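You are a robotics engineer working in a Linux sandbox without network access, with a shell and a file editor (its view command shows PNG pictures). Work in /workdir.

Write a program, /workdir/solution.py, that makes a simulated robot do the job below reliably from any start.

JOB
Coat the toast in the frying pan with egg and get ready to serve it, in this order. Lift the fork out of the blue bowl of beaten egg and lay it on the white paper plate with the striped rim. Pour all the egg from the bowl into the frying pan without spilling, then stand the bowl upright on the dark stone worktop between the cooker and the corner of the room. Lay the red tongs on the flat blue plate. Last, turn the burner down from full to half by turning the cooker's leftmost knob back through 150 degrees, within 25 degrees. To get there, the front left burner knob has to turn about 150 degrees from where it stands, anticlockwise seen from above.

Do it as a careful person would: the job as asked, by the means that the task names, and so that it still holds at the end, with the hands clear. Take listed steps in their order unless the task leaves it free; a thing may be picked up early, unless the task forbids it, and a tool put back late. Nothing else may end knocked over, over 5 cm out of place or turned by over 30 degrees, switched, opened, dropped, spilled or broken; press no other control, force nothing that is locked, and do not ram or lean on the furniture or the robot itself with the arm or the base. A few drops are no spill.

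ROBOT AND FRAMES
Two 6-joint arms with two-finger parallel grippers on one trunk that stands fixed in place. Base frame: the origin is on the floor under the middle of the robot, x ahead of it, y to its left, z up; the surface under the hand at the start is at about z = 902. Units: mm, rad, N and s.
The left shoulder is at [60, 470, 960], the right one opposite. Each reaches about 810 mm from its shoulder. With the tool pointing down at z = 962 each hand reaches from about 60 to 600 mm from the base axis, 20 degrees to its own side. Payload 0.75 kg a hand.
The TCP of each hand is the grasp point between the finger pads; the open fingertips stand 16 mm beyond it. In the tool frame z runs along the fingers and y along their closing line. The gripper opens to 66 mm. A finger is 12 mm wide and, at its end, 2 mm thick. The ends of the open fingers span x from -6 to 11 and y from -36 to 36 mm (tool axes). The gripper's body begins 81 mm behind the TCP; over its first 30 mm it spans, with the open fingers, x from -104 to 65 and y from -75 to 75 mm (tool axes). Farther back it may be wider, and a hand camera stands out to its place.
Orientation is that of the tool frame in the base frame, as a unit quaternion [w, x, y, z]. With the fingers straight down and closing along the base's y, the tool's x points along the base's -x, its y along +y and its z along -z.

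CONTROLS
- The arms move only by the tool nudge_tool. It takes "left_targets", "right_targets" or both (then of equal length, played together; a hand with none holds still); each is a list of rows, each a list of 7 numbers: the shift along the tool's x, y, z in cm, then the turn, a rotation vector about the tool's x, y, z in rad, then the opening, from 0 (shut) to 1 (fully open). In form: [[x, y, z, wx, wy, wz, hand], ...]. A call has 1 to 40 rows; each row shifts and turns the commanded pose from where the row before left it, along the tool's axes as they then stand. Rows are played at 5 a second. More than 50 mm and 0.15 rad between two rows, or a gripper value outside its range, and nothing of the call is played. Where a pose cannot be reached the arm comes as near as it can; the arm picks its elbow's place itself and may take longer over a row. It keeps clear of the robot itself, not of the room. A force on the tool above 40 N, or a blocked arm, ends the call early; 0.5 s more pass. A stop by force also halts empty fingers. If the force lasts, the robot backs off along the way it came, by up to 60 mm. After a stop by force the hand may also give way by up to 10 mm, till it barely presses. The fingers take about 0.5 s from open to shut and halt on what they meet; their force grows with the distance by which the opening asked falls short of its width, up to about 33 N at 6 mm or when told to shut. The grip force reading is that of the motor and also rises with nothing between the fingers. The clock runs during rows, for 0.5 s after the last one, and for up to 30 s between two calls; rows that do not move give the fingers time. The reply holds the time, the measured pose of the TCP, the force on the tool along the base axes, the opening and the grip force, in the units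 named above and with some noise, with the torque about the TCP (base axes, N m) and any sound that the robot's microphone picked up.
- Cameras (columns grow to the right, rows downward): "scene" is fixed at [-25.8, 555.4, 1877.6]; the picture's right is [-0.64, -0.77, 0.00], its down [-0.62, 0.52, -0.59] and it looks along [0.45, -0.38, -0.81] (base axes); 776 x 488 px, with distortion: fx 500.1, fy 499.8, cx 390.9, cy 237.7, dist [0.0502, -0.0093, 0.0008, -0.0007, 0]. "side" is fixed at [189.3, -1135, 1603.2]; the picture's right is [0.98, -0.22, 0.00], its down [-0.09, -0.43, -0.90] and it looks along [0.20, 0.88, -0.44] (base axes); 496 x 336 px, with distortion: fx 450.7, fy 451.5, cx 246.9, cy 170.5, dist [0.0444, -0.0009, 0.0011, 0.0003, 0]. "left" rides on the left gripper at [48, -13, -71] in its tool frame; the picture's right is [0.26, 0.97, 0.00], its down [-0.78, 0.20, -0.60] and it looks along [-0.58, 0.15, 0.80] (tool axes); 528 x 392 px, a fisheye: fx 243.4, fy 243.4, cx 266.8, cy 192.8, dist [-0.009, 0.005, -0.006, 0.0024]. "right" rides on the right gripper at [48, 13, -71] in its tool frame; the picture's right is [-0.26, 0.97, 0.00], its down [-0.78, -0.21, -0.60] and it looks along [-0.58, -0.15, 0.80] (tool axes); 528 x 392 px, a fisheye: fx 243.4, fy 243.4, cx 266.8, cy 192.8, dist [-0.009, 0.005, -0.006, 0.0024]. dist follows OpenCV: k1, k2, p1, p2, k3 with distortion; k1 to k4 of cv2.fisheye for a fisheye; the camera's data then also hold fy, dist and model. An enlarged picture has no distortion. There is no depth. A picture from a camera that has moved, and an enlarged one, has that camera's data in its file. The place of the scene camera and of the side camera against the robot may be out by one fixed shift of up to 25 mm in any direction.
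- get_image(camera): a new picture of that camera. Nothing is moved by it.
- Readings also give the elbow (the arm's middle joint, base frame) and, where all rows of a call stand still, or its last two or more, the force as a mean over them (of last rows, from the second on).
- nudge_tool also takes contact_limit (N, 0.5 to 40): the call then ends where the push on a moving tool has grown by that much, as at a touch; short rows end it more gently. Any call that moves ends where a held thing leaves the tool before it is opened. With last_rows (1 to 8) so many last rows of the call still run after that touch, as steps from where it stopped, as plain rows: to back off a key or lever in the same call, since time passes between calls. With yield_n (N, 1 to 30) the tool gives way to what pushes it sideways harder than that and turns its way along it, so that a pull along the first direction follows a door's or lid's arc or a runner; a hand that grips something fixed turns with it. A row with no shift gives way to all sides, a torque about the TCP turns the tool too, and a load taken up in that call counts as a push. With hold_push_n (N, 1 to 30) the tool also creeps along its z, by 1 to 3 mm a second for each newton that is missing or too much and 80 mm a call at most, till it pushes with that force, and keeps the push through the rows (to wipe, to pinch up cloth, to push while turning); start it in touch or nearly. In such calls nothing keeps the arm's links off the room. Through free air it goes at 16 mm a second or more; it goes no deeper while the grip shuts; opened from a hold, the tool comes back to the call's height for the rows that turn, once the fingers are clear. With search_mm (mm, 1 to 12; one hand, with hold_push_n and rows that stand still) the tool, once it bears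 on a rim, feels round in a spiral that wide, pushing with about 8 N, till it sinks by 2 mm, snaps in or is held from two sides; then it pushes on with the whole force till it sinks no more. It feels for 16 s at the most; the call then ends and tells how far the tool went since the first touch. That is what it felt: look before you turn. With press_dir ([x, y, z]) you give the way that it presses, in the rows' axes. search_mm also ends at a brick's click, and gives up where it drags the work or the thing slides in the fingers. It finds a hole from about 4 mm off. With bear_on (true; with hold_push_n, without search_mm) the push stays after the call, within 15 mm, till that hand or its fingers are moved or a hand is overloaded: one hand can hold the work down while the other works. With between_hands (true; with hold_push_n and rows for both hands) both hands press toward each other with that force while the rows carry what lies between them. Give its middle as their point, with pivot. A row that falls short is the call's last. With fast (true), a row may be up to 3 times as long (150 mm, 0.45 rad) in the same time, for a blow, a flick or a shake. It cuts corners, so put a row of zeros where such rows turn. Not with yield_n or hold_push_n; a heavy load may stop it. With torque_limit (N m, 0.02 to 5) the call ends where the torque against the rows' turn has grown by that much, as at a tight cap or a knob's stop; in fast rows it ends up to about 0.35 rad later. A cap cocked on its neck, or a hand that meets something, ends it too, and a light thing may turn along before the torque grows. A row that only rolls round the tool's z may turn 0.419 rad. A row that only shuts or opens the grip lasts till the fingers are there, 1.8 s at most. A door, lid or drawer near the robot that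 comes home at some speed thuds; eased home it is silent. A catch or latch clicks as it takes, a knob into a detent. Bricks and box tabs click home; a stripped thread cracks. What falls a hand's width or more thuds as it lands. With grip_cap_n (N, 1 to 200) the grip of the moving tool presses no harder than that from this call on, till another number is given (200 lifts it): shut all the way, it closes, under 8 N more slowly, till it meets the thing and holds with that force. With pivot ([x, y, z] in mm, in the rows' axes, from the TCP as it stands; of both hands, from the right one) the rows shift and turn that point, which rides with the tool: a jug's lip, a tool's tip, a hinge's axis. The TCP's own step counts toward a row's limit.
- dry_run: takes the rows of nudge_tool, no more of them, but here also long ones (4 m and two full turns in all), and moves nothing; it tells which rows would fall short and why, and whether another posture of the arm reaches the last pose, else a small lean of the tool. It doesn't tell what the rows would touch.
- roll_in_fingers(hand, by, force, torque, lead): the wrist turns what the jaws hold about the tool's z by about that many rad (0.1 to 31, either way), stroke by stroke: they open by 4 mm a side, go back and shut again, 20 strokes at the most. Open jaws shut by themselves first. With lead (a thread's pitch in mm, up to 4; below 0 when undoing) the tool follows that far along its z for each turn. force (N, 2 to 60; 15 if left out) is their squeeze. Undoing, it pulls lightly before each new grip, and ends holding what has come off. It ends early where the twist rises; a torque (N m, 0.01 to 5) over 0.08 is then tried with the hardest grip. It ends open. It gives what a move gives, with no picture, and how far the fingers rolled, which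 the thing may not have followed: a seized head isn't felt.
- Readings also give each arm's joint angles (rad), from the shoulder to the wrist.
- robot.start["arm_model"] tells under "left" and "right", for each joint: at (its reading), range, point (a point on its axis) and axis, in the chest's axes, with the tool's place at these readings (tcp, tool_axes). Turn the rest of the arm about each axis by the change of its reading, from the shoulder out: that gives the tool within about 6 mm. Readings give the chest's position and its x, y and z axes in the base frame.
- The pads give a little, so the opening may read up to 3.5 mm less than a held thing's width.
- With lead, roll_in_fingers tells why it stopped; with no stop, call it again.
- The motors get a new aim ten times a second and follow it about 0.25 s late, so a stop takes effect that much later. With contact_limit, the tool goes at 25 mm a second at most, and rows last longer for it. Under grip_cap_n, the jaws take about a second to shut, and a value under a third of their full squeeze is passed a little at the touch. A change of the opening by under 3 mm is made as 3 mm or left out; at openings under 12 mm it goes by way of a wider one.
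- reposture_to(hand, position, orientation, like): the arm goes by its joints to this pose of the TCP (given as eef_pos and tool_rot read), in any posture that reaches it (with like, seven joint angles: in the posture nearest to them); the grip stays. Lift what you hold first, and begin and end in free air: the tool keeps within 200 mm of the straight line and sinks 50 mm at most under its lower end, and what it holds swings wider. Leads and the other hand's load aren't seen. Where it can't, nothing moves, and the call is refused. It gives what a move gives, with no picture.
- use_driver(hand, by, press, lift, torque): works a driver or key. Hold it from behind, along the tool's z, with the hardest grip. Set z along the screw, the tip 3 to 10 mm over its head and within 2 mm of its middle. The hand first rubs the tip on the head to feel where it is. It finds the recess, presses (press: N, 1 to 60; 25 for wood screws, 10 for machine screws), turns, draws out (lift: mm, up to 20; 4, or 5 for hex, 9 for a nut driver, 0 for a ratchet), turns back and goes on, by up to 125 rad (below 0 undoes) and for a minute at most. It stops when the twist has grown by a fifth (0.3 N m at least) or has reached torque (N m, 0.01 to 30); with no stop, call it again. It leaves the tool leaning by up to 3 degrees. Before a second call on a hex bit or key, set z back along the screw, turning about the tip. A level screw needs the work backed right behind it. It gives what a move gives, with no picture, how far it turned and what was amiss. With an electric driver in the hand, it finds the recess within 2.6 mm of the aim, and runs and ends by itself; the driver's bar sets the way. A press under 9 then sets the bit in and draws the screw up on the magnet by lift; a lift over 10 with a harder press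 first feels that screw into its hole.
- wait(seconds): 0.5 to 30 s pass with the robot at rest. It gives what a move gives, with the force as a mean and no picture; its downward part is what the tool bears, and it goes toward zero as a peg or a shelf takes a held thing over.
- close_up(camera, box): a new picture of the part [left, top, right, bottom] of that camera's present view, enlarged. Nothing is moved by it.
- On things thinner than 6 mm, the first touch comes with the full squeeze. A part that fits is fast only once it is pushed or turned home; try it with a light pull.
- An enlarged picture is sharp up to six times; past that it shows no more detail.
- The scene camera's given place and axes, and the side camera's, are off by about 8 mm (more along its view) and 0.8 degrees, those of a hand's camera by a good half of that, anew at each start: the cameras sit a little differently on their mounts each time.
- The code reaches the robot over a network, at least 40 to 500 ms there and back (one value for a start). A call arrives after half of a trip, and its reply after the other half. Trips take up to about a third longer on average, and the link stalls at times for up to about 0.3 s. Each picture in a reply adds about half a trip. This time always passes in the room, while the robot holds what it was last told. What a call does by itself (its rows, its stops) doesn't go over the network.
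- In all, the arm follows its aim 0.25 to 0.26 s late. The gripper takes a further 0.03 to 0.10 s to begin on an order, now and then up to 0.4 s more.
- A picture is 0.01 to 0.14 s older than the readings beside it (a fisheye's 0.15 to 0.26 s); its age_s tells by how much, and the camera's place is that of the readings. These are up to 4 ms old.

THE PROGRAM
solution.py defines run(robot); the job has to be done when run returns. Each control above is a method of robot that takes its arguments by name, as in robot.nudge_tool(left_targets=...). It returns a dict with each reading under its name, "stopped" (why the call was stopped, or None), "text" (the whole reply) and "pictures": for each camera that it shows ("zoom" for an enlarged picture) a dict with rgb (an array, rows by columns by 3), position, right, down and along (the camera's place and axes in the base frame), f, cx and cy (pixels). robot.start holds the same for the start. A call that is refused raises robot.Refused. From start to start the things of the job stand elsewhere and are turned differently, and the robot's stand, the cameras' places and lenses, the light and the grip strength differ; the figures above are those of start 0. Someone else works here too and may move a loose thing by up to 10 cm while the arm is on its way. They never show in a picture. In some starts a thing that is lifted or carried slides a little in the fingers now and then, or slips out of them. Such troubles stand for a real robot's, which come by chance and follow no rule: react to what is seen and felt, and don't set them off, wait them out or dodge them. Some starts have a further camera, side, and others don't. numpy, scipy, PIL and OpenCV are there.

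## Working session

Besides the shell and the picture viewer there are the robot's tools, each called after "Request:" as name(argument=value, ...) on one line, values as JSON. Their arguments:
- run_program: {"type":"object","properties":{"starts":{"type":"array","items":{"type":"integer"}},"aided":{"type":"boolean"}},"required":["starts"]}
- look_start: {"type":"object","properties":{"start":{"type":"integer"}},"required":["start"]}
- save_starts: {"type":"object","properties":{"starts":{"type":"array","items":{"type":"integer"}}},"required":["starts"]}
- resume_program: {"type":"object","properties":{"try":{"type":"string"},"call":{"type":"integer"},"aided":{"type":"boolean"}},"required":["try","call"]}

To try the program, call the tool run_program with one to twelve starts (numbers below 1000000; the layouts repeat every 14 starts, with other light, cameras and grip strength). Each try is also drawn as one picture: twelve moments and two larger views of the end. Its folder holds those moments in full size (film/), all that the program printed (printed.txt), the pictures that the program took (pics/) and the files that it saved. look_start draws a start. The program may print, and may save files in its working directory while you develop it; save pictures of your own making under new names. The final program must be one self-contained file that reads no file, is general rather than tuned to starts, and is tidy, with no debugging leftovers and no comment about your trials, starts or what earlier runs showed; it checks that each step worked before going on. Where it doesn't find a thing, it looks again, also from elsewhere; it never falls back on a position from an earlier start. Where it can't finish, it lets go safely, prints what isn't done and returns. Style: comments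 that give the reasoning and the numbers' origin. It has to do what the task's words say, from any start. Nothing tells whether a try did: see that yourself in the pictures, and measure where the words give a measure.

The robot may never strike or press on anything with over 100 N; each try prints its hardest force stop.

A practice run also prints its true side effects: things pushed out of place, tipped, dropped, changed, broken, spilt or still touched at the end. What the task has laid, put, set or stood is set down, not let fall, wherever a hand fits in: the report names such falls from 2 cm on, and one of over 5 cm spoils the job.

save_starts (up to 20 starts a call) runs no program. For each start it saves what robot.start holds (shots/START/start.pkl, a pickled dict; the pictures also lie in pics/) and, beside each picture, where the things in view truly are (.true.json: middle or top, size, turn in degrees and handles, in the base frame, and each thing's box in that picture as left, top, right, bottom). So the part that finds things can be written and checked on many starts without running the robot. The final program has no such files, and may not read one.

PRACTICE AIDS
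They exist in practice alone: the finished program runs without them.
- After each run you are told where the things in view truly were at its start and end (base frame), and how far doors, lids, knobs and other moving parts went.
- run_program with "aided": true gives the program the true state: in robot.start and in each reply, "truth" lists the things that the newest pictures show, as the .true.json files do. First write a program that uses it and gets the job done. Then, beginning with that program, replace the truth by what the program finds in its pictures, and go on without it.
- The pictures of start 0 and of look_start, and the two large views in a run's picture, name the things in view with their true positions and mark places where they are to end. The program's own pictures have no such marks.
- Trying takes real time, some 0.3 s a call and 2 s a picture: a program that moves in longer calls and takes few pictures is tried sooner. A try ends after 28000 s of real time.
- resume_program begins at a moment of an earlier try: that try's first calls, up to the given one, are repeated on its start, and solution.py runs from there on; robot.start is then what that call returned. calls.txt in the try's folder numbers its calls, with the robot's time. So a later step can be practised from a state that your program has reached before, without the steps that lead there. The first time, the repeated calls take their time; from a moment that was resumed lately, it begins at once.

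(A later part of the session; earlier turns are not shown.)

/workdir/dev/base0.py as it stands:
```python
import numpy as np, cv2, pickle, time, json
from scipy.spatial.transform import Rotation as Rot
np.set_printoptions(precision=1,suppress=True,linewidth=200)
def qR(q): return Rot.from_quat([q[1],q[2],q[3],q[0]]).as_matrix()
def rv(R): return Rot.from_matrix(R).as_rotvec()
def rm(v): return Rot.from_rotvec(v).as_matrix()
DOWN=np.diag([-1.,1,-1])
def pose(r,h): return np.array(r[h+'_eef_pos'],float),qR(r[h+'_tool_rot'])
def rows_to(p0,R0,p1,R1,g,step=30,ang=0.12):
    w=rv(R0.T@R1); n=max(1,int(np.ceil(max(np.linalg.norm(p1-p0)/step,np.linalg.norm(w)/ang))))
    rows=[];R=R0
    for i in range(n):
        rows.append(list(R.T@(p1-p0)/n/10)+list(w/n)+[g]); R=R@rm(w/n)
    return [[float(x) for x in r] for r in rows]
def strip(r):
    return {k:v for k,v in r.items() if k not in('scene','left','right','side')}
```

View /workdir/runs/003_start1/pics/001_zoom.png

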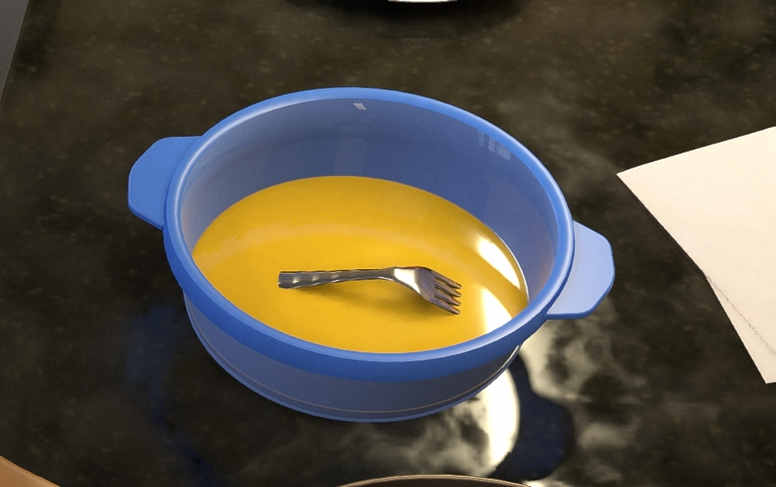

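View /workdir/runs/003_start1/pics/002_zoom.png

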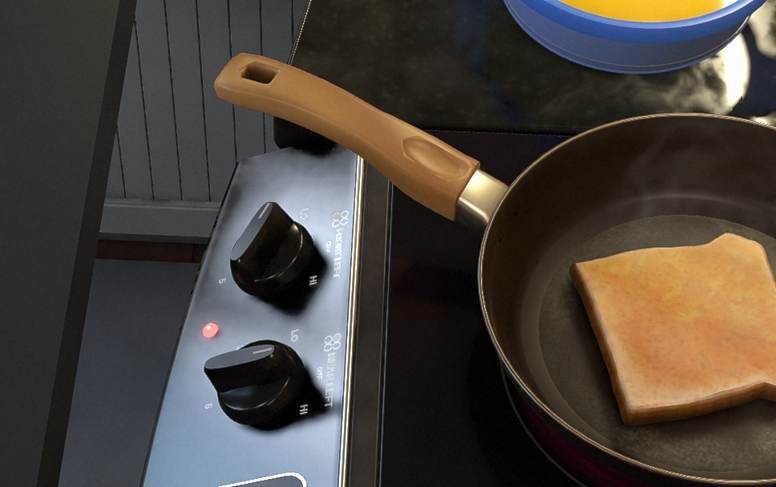

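View /workdir/runs/003_start1/pics/011_zoom.png

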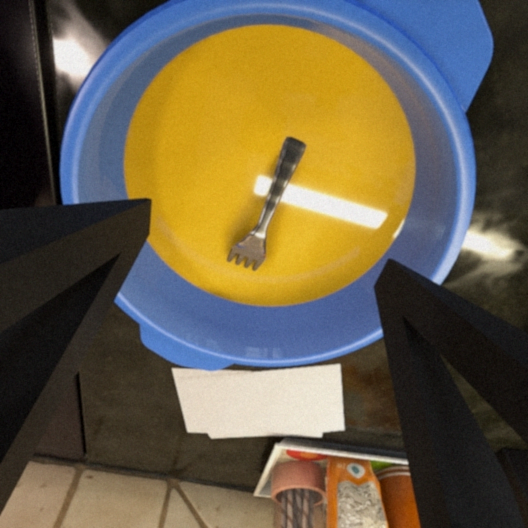

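View /workdir/runs/003_start1/film.png

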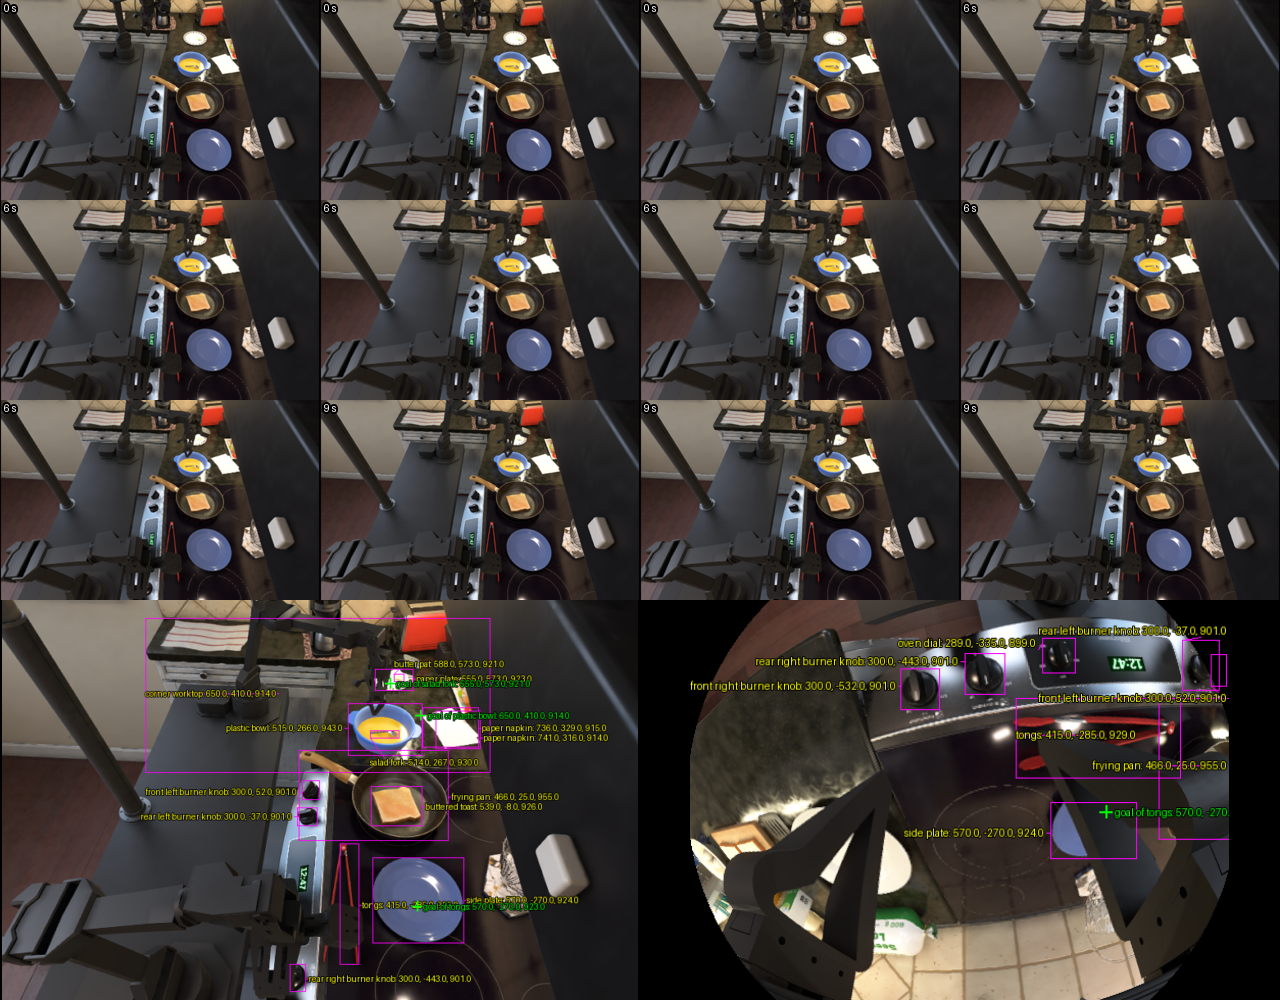

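```bash
cd /workdir; cat >> dev/base0.py <<'E'
class Kin:
    def __init__(s,start,h):
        m=start['arm_model'][h]; s.idx=[0,1,3,4,5,6]
        s.c=np.array(start['chest position'],float)
        s.at=np.array(m['at'])[s.idx]; s.rng=np.array(m['range'])[s.idx]
        s.pt=np.array(m['point'])[s.idx]+s.c; s.ax=np.array(m['axis'])[s.idx]; s.ax/=np.linalg.norm(s.ax,axis=1)[:,None]
        s.tcp=np.array(m['tcp'])+s.c; s.R=Rot.from_matrix(np.array(m['tool_axes']).T).as_matrix()
    def fk(s,q,jac=False):
        R=np.eye(3);t=np.zeros(3);P=[];A=[]
        for i in range(6):
            P.append(R@s.pt[i]+t);A.append(R@s.ax[i])
            Ri=cv2.Rodrigues(s.ax[i]*(q[i]-s.at[i]))[0]
            t=R@(s.pt[i]-Ri@s.pt[i])+t;R=R@Ri
        p=R@s.tcp+t
        if not jac: return p,R@s.R
        P=np.array(P);A=np.array(A)
        return p,R@s.R,np.vstack([np.cross(A,p-P).T,A.T]),P
    def ik(s,p,R,q):
        q=np.array(q,float)
        for it in range(60):
            p1,R1,J,_=s.fk(q,True)
            e=np.r_[p-p1,200*cv2.Rodrigues(R@R1.T)[0].ravel()];J[3:]*=200
            if np.linalg.norm(e)<0.2:break
            d=np.linalg.solve(J.T@J+30*np.eye(6),J.T@e); d*=min(1,0.4/np.abs(d).max())
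            q=np.clip(q+d,s.rng[:,0],s.rng[:,1])
        return q,np.linalg.norm(e)
def tool(yaw=0,pitch=0,roll=0,head=0):
    # pitch: lean forward along heading; yaw: about own axis
    r=np.radians
    return rm([0,0,r(head)])@rm([r(roll),0,0])@rm([0,-r(pitch),0])@rm([0,0,r(yaw)])@DOWN
E
cat > dev/poses.py <<'E'
LP=[((400,280,1150),(0,0,0,0)),((480,266,1120),(0,0,0,0)),((480,200,1120),(0,0,0,0)),((480,340,1120),(0,0,0,0)),((480,340,1040),(0,0,0,0)),((515,266,1010),(0,0,0,0)),((515,266,1060),(0,0,0,0)),
((515,266,1060),(40,0,0,0)),((515,266,1060),(-40,0,0,0)),((515,266,1060),(-90,0,0,0)),((515,266,1060),(0,0,0,0)),((560,330,1040),(0,30,0,-20)),((480,330,1060),(0,45,0,-20)),((500,450,1100),(0,0,0,0)),((540,570,1050),(0,0,0,0)),((540,570,1000),(60,0,0,0)),((440,500,1100),(0,-15,0,0)),
((420,150,1150),(0,0,0,0)),((500,60,1120),(0,35,0,-40)),((500,60,1150),(0,35,-40,-40)),((500,60,1150),(0,35,-80,-40)),((500,60,1150),(0,35,-40,-40)),((400,100,1130),(0,20,0,-20)),((270,52,1080),(0,10,0,0)),((260,40,1060),(0,25,0,0)),((260,40,1060),(-60,25,0,0)),((300,200,1150),(0,0,0,0)),((400,280,1150),(0,0,0,0))]
E
python3 - <<'E'
exec(open('dev/base0.py').read());exec(open('dev/poses.py').read())
st=pickle.load(open('shots/1/start.pkl','rb'));K=Kin(st,'left');q=K.at
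print(K.fk(q), pose(st,'left'))
np.set_printoptions(precision=2)
for p,a in LP:
    q,e=K.ik(np.array(p),tool(*a),q);print(p,a,q,round(e,1))
E
```

```text
(array([ 270.7,  229.5, 1211.5]), array([[-1.,  0., -0.],
       [-0.,  1.,  0.],
       [ 0.,  0., -1.]])) (array([ 270.8,  229.3, 1211.7]), array([[-1.,  0., -0.],
       [-0.,  1.,  0.],
       [ 0.,  0., -1.]]))
(400, 280, 1150) (0, 0, 0, 0) [0.51 0.17 1.05 0.   1.92 0.51] 0.0
(480, 266, 1120) (0, 0, 0, 0) [0.45 0.49 0.66 0.   1.99 0.45] 0.0
(480, 200, 1120) (0, 0, 0, 0) [0.57 0.79 0.11 0.   2.2  0.57] 13.3
(480, 340, 1120) (0, 0, 0, 0) [ 0.29  1.22  0.03 -0.09  2.2   0.1 ] 238.7
(480, 340, 1040) (0, 0, 0, 0) [ 0.28  1.22  0.03 -0.17  2.2  -0.07] 181.2
(515, 266, 1010) (0, 0, 0, 0) [0.42 1.22 0.03 0.   2.2  0.42] 121.8
(515, 266, 1060) (0, 0, 0, 0) [0.42 1.22 0.03 0.   2.2  0.42] 165.6
(515, 266, 1060) (40, 0, 0, 0) [0.42 1.22 0.03 0.   2.2  1.12] 165.6
(515, 266, 1060) (-40, 0, 0, 0) [ 0.42  1.22  0.03 -0.    2.2  -0.28] 165.6
(515, 266, 1060) (-90, 0, 0, 0) [ 0.42  1.22  0.03 -0.    2.2  -1.15] 165.6
(515, 266, 1060) (0, 0, 0, 0) [0.42 1.22 0.03 0.   2.2  0.42] 165.6
(560, 330, 1040) (0, 30, 0, -20) [0.26 1.22 0.03 0.2  2.2  0.26] 221.7
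(480, 330, 1060) (0, 45, 0, -20) [ 0.48  1.22  0.03 -0.57  2.2  -0.25] 282.3
(500, 450, 1100) (0, 0, 0, 0) [ 0.02  1.22  0.03 -0.19  2.2  -0.39] 231.1
(540, 570, 1050) (0, 0, 0, 0) [-0.21  1.22  0.03 -0.    2.2  -0.21] 158.2
(540, 570, 1000) (60, 0, 0, 0) [-0.2   1.22  0.03  0.    2.2   0.85] 116.0
(440, 500, 1100) (0, -15, 0, 0) [-0.06  1.22  0.03 -0.72  2.2  -1.22] 292.5
(420, 150, 1150) (0, 0, 0, 0) [0.73 1.22 0.03 0.   2.2  0.73] 252.7
(500, 60, 1120) (0, 35, 0, -40) [ 0.76  1.22  0.03 -0.05  2.2   0.01] 290.3
(500, 60, 1150) (0, 35, -40, -40) [0.55 1.22 0.03 0.78 2.1  0.77] 293.3
(500, 60, 1150) (0, 35, -80, -40) [0.44 1.22 0.03 1.25 1.78 1.63] 310.5
(500, 60, 1150) (0, 35, -40, -40) [0.55 1.22 0.03 0.78 2.1  0.77] 293.3
(400, 100, 1130) (0, 20, 0, -20) [ 0.85  1.22  0.03 -0.35  2.2  -0.09] 270.8
(270, 52, 1080) (0, 10, 0, 0) [ 1.14  1.22  0.03 -0.49  2.2   0.36] 230.4
(260, 40, 1060) (0, 25, 0, 0) [ 1.26  1.22  0.03 -0.87  2.2   0.11] 243.6
(260, 40, 1060) (-60, 25, 0, 0) [ 1.27  1.22  0.03 -0.87  2.2  -0.93] 243.4
(300, 200, 1150) (0, 0, 0, 0) [ 0.8   1.22  0.03 -0.76  2.2  -0.63] 379.0
(400, 280, 1150) (0, 0, 0, 0) [ 0.47  1.22  0.03 -0.58  2.2  -0.68] 343.9
```

```bash
cd /workdir; cat >> dev/base0.py <<'E'
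L1=np.hypot(300,60);A1=np.arctan2(60,300);L2=300.;L3=200.
RNG=np.array([[-3.05433, 3.05433], [-1.81514, 1.22173], [0.03491, 3.10669], [-3.05433, 3.05433], [-1.8326, 2.19911], [-3.05433, 3.05433]])
def Rz(a): c,s=np.cos(a),np.sin(a); return np.array([[c,-s,0],[s,c,0],[0,0,1.]])
def Ry(a): c,s=np.cos(a),np.sin(a); return np.array([[c,0,s],[0,1.,0],[-s,0,c]])
def sh(h): return np.array([60,470. if h=='left' else -470.,960])
def fk(h,q):
    sg=-1 if h=='left' else 1
    R=Rz(sg*q[0])@Ry(q[1]); e=sh(h)+R@[60,0,300]; R=R@Ry(q[2]); w=e+R@[0,0,L2]
    R=R@Rz(sg*q[3])@Ry(q[4])@Rz(sg*q[5]); return w+R@[0,0,L3],R,e,w
def ik(h,p,R,flip=False):
    sg=-1 if h=='left' else 1
    w=np.array(p)-R[:,2]*L3-sh(h); a0=np.arctan2(w[1],w[0]); r=np.hypot(w[0],w[1]); d=np.linalg.norm(w)
    if d>L1+L2-0.01: return None,d
    b=np.arccos((d*d-L1*L1-L2*L2)/(2*L1*L2)); u=np.arctan2(r,w[2])-np.arctan2(L2*np.sin(b),L1+L2*np.cos(b))
    q1=u-A1;q2=b+A1
    M=(Rz(a0)@Ry(q1+q2)).T@R
    q4=np.arccos(np.clip(M[2,2],-1,1));q3=np.arctan2(M[1,2],M[0,2]);q5=np.arctan2(M[2,1],-M[2,0])
    if flip: q4=-q4;q3=(q3+2*np.pi)%(2*np.pi)-np.pi;q5=(q5+2*np.pi)%(2*np.pi)-np.pi
    return np.array([sg*a0,q1,q2,sg*q3,q4,sg*q5]),d
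def qof(r,h): return np.array(r[h+'_joint angles'])[[0,1,3,4,5,6]]
E
cat > dev/poses.py <<'E'
LP=[((400,280,1150),(0,0,0,0)),((460,266,1100),(0,0,0,0)),((460,200,1080),(0,0,0,0)),((480,340,1100),(0,0,0,0)),((480,340,1040),(0,0,0,0)),((515,266,1010),(0,0,0,0)),((515,266,1060),(0,0,0,0)),
((515,266,1060),(40,0,0,0)),((515,266,1060),(-40,0,0,0)),((515,266,1060),(-90,0,0,0)),((515,266,1060),(0,0,0,0)),((560,330,1040),(0,30,0,-20)),((480,330,1060),(0,45,0,-20)),((500,450,1100),(0,0,0,0)),((540,570,1050),(0,0,0,0)),((540,570,1000),(60,0,0,0)),((400,500,1080),(0,-15,0,0)),
((380,200,1130),(0,0,0,0)),((500,60,1100),(0,35,0,-40)),((490,80,1120),(0,35,-40,-40)),((490,80,1150),(0,35,-80,-40)),((490,80,1120),(0,35,-40,-40)),((400,100,1130),(0,20,0,-20)),((270,52,1080),(0,10,0,0)),((260,40,1060),(0,25,0,0)),((260,40,1060),(-60,25,0,0)),((300,200,1150),(0,0,0,0)),((400,280,1150),(0,0,0,0))]
RP=[((350,-330,1130),(0,0,0,0)),((420,-280,1100),(0,0,0,0)),((420,-280,1100),(-45,0,0,0)),((420,-280,1100),(-90,0,0,0)),((420,-280,1000),(-90,0,0,0)),((420,-280,1000),(0,0,0,0)),((420,-280,1000),(90,0,0,0)),((540,-280,1040),(90,10,0,0)),((540,-280,1040),(0,10,0,0)),((350,-330,1130),(0,0,0,0))]
E
python3 - <<'E'
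exec(open('dev/base0.py').read());exec(open('dev/poses.py').read())
st=pickle.load(open('shots/1/start.pkl','rb'))
np.set_printoptions(precision=2)
for h in('left','right'):
    print(fk(h,qof(st,h))[:2], pose(st,h), ik(h,*pose(st,h)),qof(st,h))
for p,a in LP: print(p,a,ik('left',p,tool(*a)))
for p,a in RP: print(p,a,ik('right',p,tool(*a)))
E
```

```text
(array([ 270.67,  229.22, 1211.65]), array([[-1.  ,  0.  , -0.01],
       [-0.  ,  1.  ,  0.01],
       [ 0.01,  0.01, -1.  ]])) (array([ 270.8,  229.3, 1211.7]), array([[-1.  ,  0.  , -0.01],
       [-0.  ,  1.  ,  0.01],
       [ 0.01,  0.01, -1.  ]])) (array([ 0.85,  0.01,  1.03, -0.  ,  2.11,  0.85]), np.float64(554.686500847681)) [0.85 0.01 1.03 0.   2.11 0.85]
(array([ 300.45, -469.62, 1158.14]), array([[-1.  ,  0.  , -0.01],
       [ 0.  ,  1.  ,  0.  ],
       [ 0.01,  0.  , -1.  ]])) (array([ 300.1, -469.8, 1158.3]), array([[-1.  ,  0.  , -0.01],
       [ 0.  ,  1.  ,  0.  ],
       [ 0.01,  0.  , -1.  ]])) (array([-0.  , -0.34,  1.59,  0.  ,  1.9 ,  0.  ]), np.float64(465.6877069910626)) [ 0.   -0.34  1.58  0.    1.9   0.  ]
(400, 280, 1150) (0, 0, 0, 0) (array([ 0.51,  0.16,  1.05, -0.  ,  1.92,  0.51]), np.float64(551.1805511808268))
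(460, 266, 1100) (0, 0, 0, 0) (array([ 0.47,  0.35,  0.95, -0.  ,  1.84,  0.47]), np.float64(563.2193178505155))
(460, 200, 1080) (0, 0, 0, 0) (array([ 0.59,  0.49,  0.8 , -0.  ,  1.85,  0.59]), np.float64(579.050947672137))
(480, 340, 1100) (0, 0, 0, 0) (array([ 0.3 ,  0.31,  1.02, -0.  ,  1.82,  0.3 ]), np.float64(555.7877292636101))
(480, 340, 1040) (0, 0, 0, 0) (array([ 0.3 ,  0.28,  1.27, -0.  ,  1.6 ,  0.3 ]), np.float64(521.248501196886))
(515, 266, 1010) (0, 0, 0, 0) (array([ 0.42,  0.51,  1.  , -0.  ,  1.63,  0.42]), np.float64(557.8001434205624))
(515, 266, 1060) (0, 0, 0, 0) (array([ 0.42,  0.55,  0.76, -0.  ,  1.83,  0.42]), np.float64(581.9286897893934))
(515, 266, 1060) (40, 0, 0, 0) (array([ 0.42,  0.55,  0.76, -0.  ,  1.83,  1.12]), np.float64(581.9286897893934))
(515, 266, 1060) (-40, 0, 0, 0) (array([ 0.42,  0.55,  0.76, -0.  ,  1.83, -0.28]), np.float64(581.9286897893934))
(515, 266, 1060) (-90, 0, 0, 0) (array([ 0.42,  0.55,  0.76, -0.  ,  1.83, -1.15]), np.float64(581.9286897893934))
(515, 266, 1060) (0, 0, 0, 0) (array([ 0.42,  0.55,  0.76, -0.  ,  1.83,  0.42]), np.float64(581.9286897893934))
(560, 330, 1040) (0, 30, 0, -20) (array([ 0.25,  0.21,  1.45,  0.06,  0.96, -0.11]), np.float64(490.0683491405995))
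(480, 330, 1060) (0, 45, 0, -20) (array([ 0.31, -0.17,  1.96,  0.05,  0.57, -0.07]), np.float64(386.1491634613209))
(500, 450, 1100) (0, 0, 0, 0) (array([ 0.05,  0.31,  1.01, -0.  ,  1.82,  0.05]), np.float64(556.4171097297423))
(540, 570, 1050) (0, 0, 0, 0) (array([-0.21,  0.49,  0.89, -0.  ,  1.75, -0.21]), np.float64(569.6490147450446))
(540, 570, 1000) (60, 0, 0, 0) (array([-0.21,  0.47,  1.1 , -0.  ,  1.57,  0.84]), np.float64(545.8937625582472))
(400, 500, 1080) (0, -15, 0, 0) (array([-0.08,  0.11,  1.38, -0.02,  1.91, -0.08]), np.float64(502.4577890687118))
(380, 200, 1130) (0, 0, 0, 0) (array([ 0.7 ,  0.26,  0.99, -0.  ,  1.89,  0.7 ]), np.float64(558.7486017879597))
(500, 60, 1100) (0, 35, 0, -40) (array([ 0.76,  0.49,  0.85, -0.04,  1.19,  0.07]), np.float64(573.912836224651))
(490, 80, 1120) (0, 35, -40, -40) (array([ 0.52,  0.41,  1.05,  0.74,  1.16, -0.07]), np.float64(552.2334768704926))
(490, 80, 1150) (0, 35, -80, -40) (array([ 0.41,  0.46,  1.19,  1.45,  1.24, -0.14]), np.float64(532.5469724419659))
(490, 80, 1120) (0, 35, -40, -40) (array([ 0.52,  0.41,  1.05,  0.74,  1.16, -0.07]), np.float64(552.2334768704926))
(400, 100, 1130) (0, 20, 0, -20) (array([ 0.9 ,  0.35,  0.9 , -0.18,  1.6 ,  0.52]), np.float64(569.4530968794195))
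(270, 52, 1080) (0, 10, 0, 0) (array([ 1.17,  0.35,  1.04, -0.16,  1.69,  1.15]), np.float64(553.0897985142773))
(260, 40, 1060) (0, 25, 0, 0) (array([ 1.31,  0.3 ,  1.23, -0.42,  1.5 ,  1.32]), np.float64(526.6335068548241))
(260, 40, 1060) (-60, 25, 0, 0) (array([ 1.31,  0.3 ,  1.23, -0.42,  1.5 ,  0.27]), np.float64(526.6335068548241))
(300, 200, 1150) (0, 0, 0, 0) (array([ 0.84,  0.05,  1.2 , -0.  ,  1.89,  0.84]), np.float64(531.6013544000805))
(400, 280, 1150) (0, 0, 0, 0) (array([ 0.51,  0.16,  1.05, -0.  ,  1.92,  0.51]), np.float64(551.1805511808268))
(350, -330, 1130) (0, 0, 0, 0) (array([ 0.45, -0.1 ,  1.45,  0.  ,  1.79,  0.45]), np.float64(490.5099387372289))
(420, -280, 1100) (0, 0, 0, 0) (array([0.49, 0.18, 1.21, 0.  , 1.76, 0.49]), np.float64(530.3772242470448))
(420, -280, 1100) (-45, 0, 0, 0) (array([0.49, 0.18, 1.21, 0.  , 1.76, 1.27]), np.float64(530.3772242470448))
(420, -280, 1100) (-90, 0, 0, 0) (array([0.49, 0.18, 1.21, 0.  , 1.76, 2.06]), np.float64(530.3772242470448))
(420, -280, 1000) (-90, 0, 0, 0) (array([0.49, 0.17, 1.55, 0.  , 1.42, 2.06]), np.float64(472.54629402842636))
(420, -280, 1000) (0, 0, 0, 0) (array([0.49, 0.17, 1.55, 0.  , 1.42, 0.49]), np.float64(472.54629402842636))
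(420, -280, 1000) (90, 0, 0, 0) (array([ 0.49,  0.17,  1.55,  0.  ,  1.42, -1.09]), np.float64(472.54629402842636))
(540, -280, 1040) (90, 10, 0, 0) (array([ 0.4 ,  0.46,  1.  , -0.07,  1.52, -1.17]), np.float64(557.7395431420836))
(540, -280, 1040) (0, 10, 0, 0) (array([ 0.4 ,  0.46,  1.  , -0.07,  1.52,  0.4 ]), np.float64(557.7395431420836))
(350, -330, 1130) (0, 0, 0, 0) (array([ 0.45, -0.1 ,  1.45,  0.  ,  1.79,  0.45]), np.float64(490.5099387372289))
```

```bash
cd /workdir; cat dev/base0.py dev/poses.py > solution.py; cat >> solution.py <<'E'
def run(robot):
    log=[]
    for h,PP in(('left',LP),('right',RP)):
        p,R=pose(robot.start,h)
        for p1,a in PP:
            p1=np.array(p1,float);R1=tool(*a)
            r=robot.nudge_tool(**{h+'_targets':rows_to(p,R,p1,R1,1.0)+[[0,0,0,0,0,0,1.]]*3}); p,R=p1,R1
            pm,Rm=pose(r,h)
            print(h,p1,a,pm-p1,np.degrees(rv(Rm@R1.T)),r[h+'_ft_force'],r['stopped'])
            im=robot.get_image(camera=h)
            log.append((h,strip(r),strip(im)))
    pickle.dump(log,open('log.pkl','wb'))
E
```

```text
(no output)
```

Request:
run_program(starts=[1,3,14], aided=true)

```text
start 1: the program ran to its end; ended at 119 s after 76 calls; force stops 0; side effects: none; picture: runs/004_start1/film.png
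truly, at the start (base frame, mm): salad fork middle [514.0, 267.0, 930.0], turned -6.0 degrees; paper plate middle [555.0, 573.0, 923.0], turned 144.0 degrees; plastic bowl middle [515.0, 266.0, 943.0], turned -16.0 degrees; frying pan middle [466.0, 25.0, 955.0], turned 155.0 degrees; corner worktop top [650.0, 410.0, 914.0], turned -90.0 degrees; tongs middle [415.0, -285.0, 929.0], turned -90.0 degrees; side plate middle [570.0, -270.0, 924.0], turned -90.0 degrees; front left burner knob middle [300.0, 52.0, 901.0], turned to 300.0 degrees (shut 0.0, open 300.0); rear right burner knob middle [300.0, -443.0, 901.0], turned to 0.0 degrees (shut 0.0, open 300.0); front right burner knob middle [300.0, -532.0, 901.0], turned to 0.0 degrees (shut 0.0, open 300.0); oven dial middle [289.0, -335.0, 899.0], turned to 0.0 degrees (shut 0.0, open 280.0); rear left burner knob middle [300.0, -37.0, 901.0], turned to 0.0 degrees (shut 0.0, open 300.0)
truly, at the end (base frame, mm): salad fork middle [514.0, 267.0, 930.0], turned -6.0 degrees; paper plate middle [555.0, 573.0, 923.0], turned 144.0 degrees; plastic bowl middle [515.0, 266.0, 943.0], turned -16.0 degrees; frying pan middle [466.0, 25.0, 955.0], turned 155.0 degrees; corner worktop top [650.0, 410.0, 914.0], turned -90.0 degrees; tongs middle [415.0, -285.0, 929.0], turned -90.0 degrees; side plate middle [570.0, -270.0, 924.0], turned -90.0 degrees; front left burner knob middle [300.0, 52.0, 901.0], turned to 300.0 degrees (shut 0.0, open 300.0); oven dial middle [289.0, -335.0, 899.0], turned to 0.0 degrees (shut 0.0, open 280.0); rear right burner knob middle [300.0, -443.0, 901.0], turned to 0.0 degrees (shut 0.0, open 300.0); front right burner knob middle [300.0, -532.0, 901.0], turned to 0.0 degrees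 (shut 0.0, open 300.0); rear left burner knob middle [300.0, -37.0, 901.0], turned to 0.0 degrees (shut 0.0, open 300.0); buttered toast middle [539.0, -8.0, 926.0]; paper napkin middle [736.0, 329.0, 915.0], its own corners [[652.0, 373.0, 914.0], [719.0, 236.0, 915.0], [719.0, 236.0, 916.0], [652.0, 373.0, 915.0]], 53% lying open; paper napkin middle [741.0, 316.0, 914.0], its own corners [[667.0, 375.0, 914.0], [707.0, 229.0, 914.0], [707.0, 229.0, 915.0], [667.0, 375.0, 915.0]], 53% lying open; butter pat middle [588.0, 573.0, 921.0]
truly, parts that move: front left burner knob turns from 0 (shut) to 300 (open) degrees: 300 at the start, 300 to 300 on the way, 300 at the end; rear right burner knob turns from 0 (shut) to 300 (open) degrees: 0 at the start, 0 to 0 on the way, 0 at the end; front right burner knob turns from 0 (shut) to 300 (open) degrees: 0 at the start, 0 to 0 on the way, 0 at the end; oven dial turns from 0 (shut) to 280 (open) degrees: 0 at the start, 0 to 0 on the way, 0 at the end; rear left burner knob turns from 0 (shut) to 300 (open) degrees: 0 at the start, 0 to 0 on the way, 0 at the end; coffee maker switch slides from 0 (shut) to 16 (open) mm: 0 at the start, 0 to 0 on the way, 0 at the end; right browning dial turns from 0 (shut) to 250 (open) degrees: 100 at the start, 100 to 100 on the way, 100 at the end; right cancel button slides from 0 (shut) to 2 (open) mm: -0 at the start, -0 to -0 on the way, -0 at the end
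0, 45, 0, -20) [ 2.2  0.4 -8.6] [-0.2  1.3  0.1] [13.3, -2.1, 3.2] None
left [ 500.  450. 1100.] (0, 0, 0, 0) [-0.1 -0.3 -0.9] [-0.7  0.1 -0.5] [-18.0, 0.1, -10.8] None
left [ 540.  570. 1050.] (0, 0, 0, 0) [-0.8 -1.6 -3.1] [-0.9  0.5 -0.1] [-20.1, -4.6, -7.4] None
left [ 540.  570. 1000.] (60, 0, 0, 0) [ 1.2 -1.3 -4.4] [-1.   0.4 -0.3] [8.8, 1.6, 5.5] None
left [ 400.  500. 1080.] (0, -15, 0, 0) [ 4.7  2.4 -8.4] [-0.9  0.9  0.5] [15.3, 2.4, 3.5] None
left [ 380.  200. 1130.] (0, 0, 0, 0) [0.4 1.3 0.5] [-0.5  0.3  0.2] [-12.5, 11.7, -11.7] None
left [ 500.   60. 1100.] (0, 35, 0, -40) [-1.  -0.3 -1.6] [0.3 0.7 0.2] [-16.5, 13.8, -8.0] None
left [ 490.   80. 1120.] (0, 35, -40, -40) [  5.7  -3.2 -16.8] [1.  1.3 0.3] [19.4, -12.2, 3.8] None
left [ 490.   80. 1150.] (0, 35, -80, -40) [ 1.  -0.9  3.4] [-0.2 -0.4  0.1] [0.5, -1.4, 3.7] None
left [ 490.   80. 1120.] (0, 35, -40, -40) [  6.4   0.1 -19.2] [1. 2. 0.] [-0.6, 1.2, -7.0] None
left [ 400.  100. 1130.] (0, 20, 0, -20) [ 1.1  0.6 -2.1] [-0.1  0.3 -0.2] [-8.6, 13.1, -11.4] None
left [ 270.   52. 1080.] (0, 10, 0, 0) [ 2.2 -0.2  3.9] [-0.5 -0.4  0.1] [1.1, -1.3, 3.4] None
left [ 260.   40. 1060.] (0, 25, 0, 0) [  2.3  -3.  -12.9] [ 1.6  0.5 -0.1] [5.4, -19.7, 5.1] None
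left [ 260.   40. 1060.] (-60, 25, 0, 0) [  1.3  -3.  -12.5] [1.3 0.3 0.3] [3.5, -11.0, 0.4] None
left [ 300.  200. 1150.] (0, 0, 0, 0) [ 2.4 -3.5 -8.9] [ 1.   0.8 -0.3] [-2.1, 0.1, -8.1] None
left [ 400.  280. 1150.] (0, 0, 0, 0) [ 0.1 -0.6  0.3] [-0.2  0.  -0.1] [-13.6, 7.9, -11.8] None
right [ 350. -330. 1130.] (0, 0, 0, 0) [-2.9 -1.6 -0.2] [-0.2  0.5  0. ] [-11.9, -5.9, -8.7] None
right [ 420. -280. 1100.] (0, 0, 0, 0) [-2.3 -2.3 -1.6] [-0.2  0.6  0. ] [-16.0, -9.1, -9.7] None
right [ 420. -280. 1100.] (-45, 0, 0, 0) [-1.4 -1.3 -1.1] [-0.4  0.3  0.3] [-10.3, -5.6, -5.4] None
right [ 420. -280. 1100.] (-90, 0, 0, 0) [-0.7 -0.2 -0.8] [-0.3 -0.   0.3] [-10.9, -5.7, -7.3] None
right [ 420. -280. 1000.] (-90, 0, 0, 0) [1.5 0.6 2.1] [-0.2 -0.   0.3] [4.1, 2.9, 5.4] None
right [ 420. -280. 1000.] (0, 0, 0, 0) [1.2 0.4 0.5] [-0.3  0.1 -0.5] [1.5, 0.8, 3.3] None
right [ 420. -280. 1000.] (90, 0, 0, 0) [ 1.  -0.5 -1.9] [-0.4  0.1 -0.3] [7.5, 4.1, 5.1] None
right [ 540. -280. 1040.] (90, 10, 0, 0) [-1.8  1.6 -1.2] [-0.3  0.1 -0.1] [-23.6, -10.2, -11.1] None
right [ 540. -280. 1040.] (0, 10, 0, 0) [-1.1  0.4 -0.7] [-0.5  0.2  0.4] [-13.0, -5.0, -3.6] None
right [ 350. -330. 1130.] (0, 0, 0, 0) [ 4.8  1.2 -5.4] [-0.8  0.5  0.1] [14.2, 4.4, 6.6] None

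start 3: the program ran to its end; ended at 101 s after 76 calls; force stops 0; side effects: none; picture: runs/004_start3/film.png
truly, at the start (base frame, mm): salad fork middle [564.0, 267.0, 930.0], turned -6.0 degrees; paper plate middle [536.0, 539.0, 923.0], turned 93.0 degrees; plastic bowl middle [565.0, 266.0, 943.0], turned -16.0 degrees; frying pan middle [516.0, 25.0, 955.0], turned 155.0 degrees; corner worktop top [700.0, 410.0, 914.0], turned -90.0 degrees; tongs middle [465.0, -285.0, 929.0], turned -90.0 degrees; side plate middle [608.0, -330.0, 924.0], turned -93.0 degrees; front left burner knob middle [350.0, 52.0, 901.0], turned to 300.0 degrees (shut 0.0, open 300.0); rear right burner knob middle [350.0, -443.0, 901.0], turned to 0.0 degrees (shut 0.0, open 300.0); front right burner knob middle [350.0, -532.0, 901.0], turned to 0.0 degrees (shut 0.0, open 300.0); oven dial middle [339.0, -335.0, 899.0], turned to 0.0 degrees (shut 0.0, open 280.0); rear left burner knob middle [350.0, -37.0, 901.0], turned to 0.0 degrees (shut 0.0, open 300.0)
truly, at the end (base frame, mm): salad fork middle [564.0, 267.0, 930.0], turned -6.0 degrees; paper plate middle [536.0, 539.0, 923.0], turned 93.0 degrees; plastic bowl middle [565.0, 266.0, 943.0], turned -16.0 degrees; frying pan middle [516.0, 25.0, 955.0], turned 155.0 degrees; corner worktop top [700.0, 410.0, 914.0], turned -90.0 degrees; tongs middle [465.0, -285.0, 929.0], turned -90.0 degrees; side plate middle [608.0, -330.0, 924.0], turned -93.0 degrees; front left burner knob middle [350.0, 52.0, 901.0], turned to 300.0 degrees (shut 0.0, open 300.0); oven dial middle [339.0, -335.0, 899.0], turned to 0.0 degrees (shut 0.0, open 280.0); rear right burner knob middle [350.0, -443.0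, 901.0], turned to 0.0 degrees (shut 0.0, open 300.0); front right burner knob middle [350.0, -532.0, 901.0], turned to 0.0 degrees (shut 0.0, open 300.0); butter pat middle [556.0, 513.0, 921.0]; rear left burner knob middle [350.0, -37.0, 901.0], turned to 0.0 degrees (shut 0.0, open 300.0); coffee maker switch middle [366.0, 688.0, 1126.0], slid to 0.0 (shut 0.0, open 16.0); buttered toast middle [589.0, -8.0, 926.0]
truly, parts that move: front left burner knob turns from 0 (shut) to 300 (open) degrees: 300 at the start, 300 to 300 on the way, 300 at the end; rear right burner knob turns from 0 (shut) to 300 (open) degrees: 0 at the start, 0 to 0 on the way, 0 at the end; front right burner knob turns from 0 (shut) to 300 (open) degrees: 0 at the start, 0 to 0 on the way, 0 at the end; oven dial turns from 0 (shut) to 280 (open) degrees: 0 at the start, 0 to 0 on the way, 0 at the end; rear left burner knob turns from 0 (shut) to 300 (open) degrees: 0 at the start, 0 to 0 on the way, 0 at the end; coffee maker switch slides from 0 (shut) to 16 (open) mm: 0 at the start, 0 to 0 on the way, 0 at the end; coffee maker lid turns from 0 (shut) to 95 (open) degrees: -0 at the start, -0 to -0 on the way, -0 at the end; right browning dial turns from 0 (shut) to 250 (open) degrees: 100 at the start, 100 to 100 on the way, 100 at the end
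20) [  1.    1.2 -11.4] [-0.2  1.5  0.1] [14.7, -2.9, 4.0] None
left [ 500.  450. 1100.] (0, 0, 0, 0) [-1.7 -1.8 -2.7] [-0.9  0.2 -0.3] [-20.8, 0.3, -12.1] None
left [ 540.  570. 1050.] (0, 0, 0, 0) [-2.  -1.7 -3.3] [-1.1  0.7  0. ] [-22.9, -5.3, -9.4] None
left [ 540.  570. 1000.] (60, 0, 0, 0) [  1.4  -0.6 -12.5] [-1.2  1.2 -0.1] [19.0, 4.1, 5.3] None
left [ 400.  500. 1080.] (0, -15, 0, 0) [  4.9   3.2 -10.5] [-1.1  1.2  0.3] [14.7, 1.7, 2.5] None
left [ 380.  200. 1130.] (0, 0, 0, 0) [ 1.5 -0.6 -1. ] [-0.3  0.2 -0.1] [-12.5, 10.2, -10.9] None
left [ 500.   60. 1100.] (0, 35, 0, -40) [-0.8  1.5 -0.6] [0.3 0.7 0.3] [-18.9, 16.0, -10.9] None
left [ 490.   80. 1120.] (0, 35, -40, -40) [  7.   -2.6 -16.6] [0.8 1.6 0.2] [21.6, -12.9, 6.6] None
left [ 490.   80. 1150.] (0, 35, -80, -40) [ 1.7 -0.2  3.3] [-0.2 -0.4 -0.1] [4.6, -1.7, 6.4] None
left [ 490.   80. 1120.] (0, 35, -40, -40) [  5.7   0.1 -22.7] [1.  2.4 0.1] [1.0, 0.5, -6.7] None
left [ 400.  100. 1130.] (0, 20, 0, -20) [ 0.7  0.9 -0.7] [-0.4  0.4  0. ] [-10.3, 13.8, -13.6] None
left [ 270.   52. 1080.] (0, 10, 0, 0) [ 2.1 -2.5  2.6] [-0.4 -0.3 -0.3] [3.5, -6.3, 3.7] None
left [ 260.   40. 1060.] (0, 25, 0, 0) [  0.7  -2.9 -10.6] [ 1.4  0.4 -0. ] [5.9, -21.7, 7.2] None
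left [ 260.   40. 1060.] (-60, 25, 0, 0) [  1.7  -2.5 -11.1] [1.2 0.1 0.3] [4.7, -12.9, 1.9] None
left [ 300.  200. 1150.] (0, 0, 0, 0) [ 3.8 -3.3 -9.5] [ 1.1  0.8 -0.2] [-1.5, -0.2, -9.0] None
left [ 400.  280. 1150.] (0, 0, 0, 0) [-0.8  1.5 -0.8] [-0.3 -0.1  0. ] [-13.0, 7.3, -12.7] None
right [ 350. -330. 1130.] (0, 0, 0, 0) [-1.4 -0.2 -0.1] [-0.2  0.  -0.1] [-10.3, -6.7, -10.9] None
right [ 420. -280. 1100.] (0, 0, 0, 0) [ 0.7 -0.3  0.4] [-0.5  0.3  0.2] [-14.9, -9.2, -9.0] None
right [ 420. -280. 1100.] (-45, 0, 0, 0) [ 1.9  0.2 -2.6] [-0.5 -0.   0.1] [6.9, 3.3, 5.0] None
right [ 420. -280. 1100.] (-90, 0, 0, 0) [ 1.6  0.3 -2.9] [-0.5 -0.  -0. ] [8.5, 4.2, 7.2] None
right [ 420. -280. 1000.] (-90, 0, 0, 0) [1.4 1.1 0.4] [-0.4 -0.2 -0. ] [5.3, 2.0, 4.9] None
right [ 420. -280. 1000.] (0, 0, 0, 0) [ 0.8  0.4 -0.9] [-0.5 -0.1 -0.2] [3.7, 1.5, 3.2] None
right [ 420. -280. 1000.] (90, 0, 0, 0) [ 0.4  0.3 -1.7] [-0.5  0.  -0.3] [3.0, 2.2, 2.9] None
right [ 540. -280. 1040.] (90, 10, 0, 0) [-1.6  0.1 -0.3] [-0.1  0.2 -0.1] [-21.2, -8.7, -8.6] None
right [ 540. -280. 1040.] (0, 10, 0, 0) [ 0.1 -0.3 -0.8] [-0.3  0.2 -0. ] [-7.6, -3.5, -1.8] None
right [ 350. -330. 1130.] (0, 0, 0, 0) [ 3.6  1.3 -7.6] [-0.8  0.6 -0.1] [13.7, 6.1, 8.5] None

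start 14: the program ran to its end; ended at 111 s after 76 calls; force stops 0; side effects: none; picture: runs/004_start14/film.png
truly, at the start (base frame, mm): salad fork middle [514.0, 307.0, 930.0], turned -175.0 degrees; paper plate middle [516.0, 536.0, 923.0], turned -8.0 degrees; plastic bowl middle [513.0, 308.0, 943.0], turned 175.0 degrees; frying pan middle [525.0, 45.0, 955.0], turned -179.0 degrees; corner worktop top [700.0, 460.0, 914.0], turned -90.0 degrees; tongs middle [465.0, -235.0, 929.0], turned -90.0 degrees; side plate middle [622.0, -250.0, 924.0], turned 94.0 degrees; front left burner knob middle [350.0, 102.0, 901.0], turned to 300.0 degrees (shut 0.0, open 300.0); front right burner knob middle [350.0, -482.0, 901.0], turned to 0.0 degrees (shut 0.0, open 300.0); rear right burner knob middle [350.0, -393.0, 901.0], turned to 0.0 degrees (shut 0.0, open 300.0); oven dial middle [339.0, -285.0, 899.0], turned to 0.0 degrees (shut 0.0, open 280.0); rear left burner knob middle [350.0, 13.0, 901.0], turned to 0.0 degrees (shut 0.0, open 300.0)
truly, at the end (base frame, mm): salad fork middle [514.0, 307.0, 930.0], turned -175.0 degrees; paper plate middle [516.0, 536.0, 923.0], turned -8.0 degrees; plastic bowl middle [513.0, 308.0, 943.0], turned 175.0 degrees; frying pan middle [525.0, 45.0, 955.0], turned -179.0 degrees; corner worktop top [700.0, 460.0, 914.0], turned -90.0 degrees; tongs middle [465.0, -235.0, 929.0], turned -90.0 degrees; side plate middle [622.0, -250.0, 924.0], turned 94.0 degrees; front left burner knob middle [350.0, 102.0, 901.0], turned to 300.0 degrees (shut 0.0, open 300.0); oven dial middle [339.0, -285.0, 899.0], turned to 0.0 degrees (shut 0.0, open 280.0); rear right burner knob middle [350.0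, -393.0, 901.0], turned to 0.0 degrees (shut 0.0, open 300.0); front right burner knob middle [350.0, -482.0, 901.0], turned to 0.0 degrees (shut 0.0, open 300.0); butter pat middle [487.0, 521.0, 921.0]; rear left burner knob middle [350.0, 13.0, 901.0], turned to 0.0 degrees (shut 0.0, open 300.0); buttered toast middle [605.0, 47.0, 926.0]
truly, parts that move: front left burner knob turns from 0 (shut) to 300 (open) degrees: 300 at the start, 300 to 300 on the way, 300 at the end; front right burner knob turns from 0 (shut) to 300 (open) degrees: 0 at the start, 0 to 0 on the way, 0 at the end; rear right burner knob turns from 0 (shut) to 300 (open) degrees: 0 at the start, 0 to 0 on the way, 0 at the end; oven dial turns from 0 (shut) to 280 (open) degrees: 0 at the start, 0 to 0 on the way, 0 at the end; rear left burner knob turns from 0 (shut) to 300 (open) degrees: 0 at the start, 0 to 0 on the way, 0 at the end; pan cabinet drawer slides from 0 (shut) to 392 (open) mm: 0 at the start, 0 to 0 on the way, 0 at the end; coffee maker switch slides from 0 (shut) to 16 (open) mm: 0 at the start, 0 to 0 on the way, 0 at the end; right browning dial turns from 0 (shut) to 250 (open) degrees: 100 at the start, 100 to 100 on the way, 100 at the end
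2.3 -0.2 -8.1] [-0.   1.4  0.2] [15.3, -4.1, 2.5] None
left [ 500.  450. 1100.] (0, 0, 0, 0) [-0.1 -0.8 -1.2] [-0.6 -0.1 -0.5] [-19.4, 0.1, -11.6] None
left [ 540.  570. 1050.] (0, 0, 0, 0) [-1.7 -1.8 -2.5] [-0.7  0.5 -0.1] [-19.5, -5.4, -7.0] None
left [ 540.  570. 1000.] (60, 0, 0, 0) [  1.2  -1.4 -10.9] [-1.   1.  -0.1] [16.3, 3.7, 5.5] None
left [ 400.  500. 1080.] (0, -15, 0, 0) [ 5.2  1.1 -8.2] [-0.7  1.1  0.3] [17.4, 1.1, 3.7] None
left [ 380.  200. 1130.] (0, 0, 0, 0) [0.2 2.2 0.5] [-0.7  0.  -0.1] [-13.6, 11.9, -13.2] None
left [ 500.   60. 1100.] (0, 35, 0, -40) [-0.7  0.3  0.6] [0.1 0.3 0.3] [-17.6, 15.9, -9.7] None
left [ 490.   80. 1120.] (0, 35, -40, -40) [  5.1  -3.8 -20.4] [ 1.   1.7 -0.2] [22.3, -13.2, 7.1] None
left [ 490.   80. 1150.] (0, 35, -80, -40) [ 0.7 -0.4  2.9] [-0.1 -0.4 -0.1] [-5.4, 0.9, 2.0] None
left [ 490.   80. 1120.] (0, 35, -40, -40) [  5.1  -0.5 -24.2] [ 1.3  2.5 -0.1] [3.7, -0.6, -5.8] None
left [ 400.  100. 1130.] (0, 20, 0, -20) [ 1.   0.  -2.2] [-0.1  0.1  0.1] [-3.6, 5.7, -5.6] None
left [ 270.   52. 1080.] (0, 10, 0, 0) [ 4.2 -0.6  0.2] [ 0.  -0.6  0. ] [-0.1, 3.6, -0.8] None
left [ 260.   40. 1060.] (0, 25, 0, 0) [  3.3  -2.9 -13.8] [ 1.9  0.3 -0.1] [6.3, -22.1, 4.8] None
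left [ 260.   40. 1060.] (-60, 25, 0, 0) [  2.5  -2.7 -13.5] [1.7 0.1 0.3] [6.6, -20.6, 5.4] None
left [ 300.  200. 1150.] (0, 0, 0, 0) [  4.3  -4.9 -11.2] [ 1.1  0.8 -0.3] [1.6, -3.5, -6.7] None
left [ 400.  280. 1150.] (0, 0, 0, 0) [ 0.2 -0.3  0.8] [-0.5 -0.2  0. ] [-14.5, 7.7, -13.0] None
right [ 350. -330. 1130.] (0, 0, 0, 0) [-2.8 -2.3 -1. ] [-0.5  0.2  0. ] [-9.3, -5.5, -6.8] None
right [ 420. -280. 1100.] (0, 0, 0, 0) [-1.6 -1.5 -0.8] [-0.5  0.3  0. ] [-14.7, -7.9, -8.8] None
right [ 420. -280. 1100.] (-45, 0, 0, 0) [-0.6 -0.4 -0.5] [-0.3  0.1  0.1] [-11.9, -7.4, -8.9] None
right [ 420. -280. 1100.] (-90, 0, 0, 0) [-0.3  0.1 -0.5] [-0.2  0.2  0.4] [-11.8, -5.5, -7.5] None
right [ 420. -280. 1000.] (-90, 0, 0, 0) [1.  0.4 1. ] [-0.3  0.3  0.2] [5.6, 2.5, 5.6] None
right [ 420. -280. 1000.] (0, 0, 0, 0) [ 1.1  0.6 -0.6] [-0.3  0.1 -0.2] [5.5, 3.5, 5.0] None
right [ 420. -280. 1000.] (90, 0, 0, 0) [ 0.7  0.4 -0.9] [-0.3  0.3 -0.3] [-1.5, -0.3, 0.9] None
right [ 540. -280. 1040.] (90, 10, 0, 0) [-0.6  0.5 -2.1] [-0.1  0.3  0.1] [-22.1, -8.9, -10.0] None
right [ 540. -280. 1040.] (0, 10, 0, 0) [ 0.7 -0.1 -1.6] [-0.2  0.4  0.1] [-7.6, -2.6, -2.0] None
right [ 350. -330. 1130.] (0, 0, 0, 0) [ 5.3  1.3 -5.2] [-0.5  0.6  0.2] [14.8, 5.3, 8.3] None
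```

```bash
cd /workdir; cat > dev/mont.py <<'E'
import cv2,numpy as np,sys,glob
# usage: mont.py out cols width files...
out,cols,w=sys.argv[1],int(sys.argv[2]),int(sys.argv[3]); fs=sys.argv[4:]
ims=[]
for f in fs:
    i=cv2.imread(f); h=int(i.shape[0]*w/i.shape[1]); i=cv2.resize(i,(w,h),interpolation=cv2.INTER_AREA)
    p=f.split('/'); cv2.putText(i,(p[-3][-14:]+' ' if len(p)>2 else '')+p[-1][:-4],(3,14),0,0.45,(0,255,255),1); ims.append(i)
rows=[]
for k in range(0,len(ims),cols):
    r=ims[k:k+cols]; h=max(i.shape[0] for i in r)
    r=[np.pad(i,((0,h-i.shape[0]),(0,0),(0,0))) for i in r]+[np.zeros((h,w,3),np.uint8)]*(cols-len(r)); rows.append(np.hstack(r))
cv2.imwrite(out,np.vstack(rows))
E
python3 dev/mont.py /tmp/m.png 5 380 $(ls runs/004_start3/pics/*left.png | tail -28 | head -26)  $(ls runs/004_start3/pics/*right.png | tail -10| sed -n '1p;4p;5p;8p')
```

```text
(no output)
```

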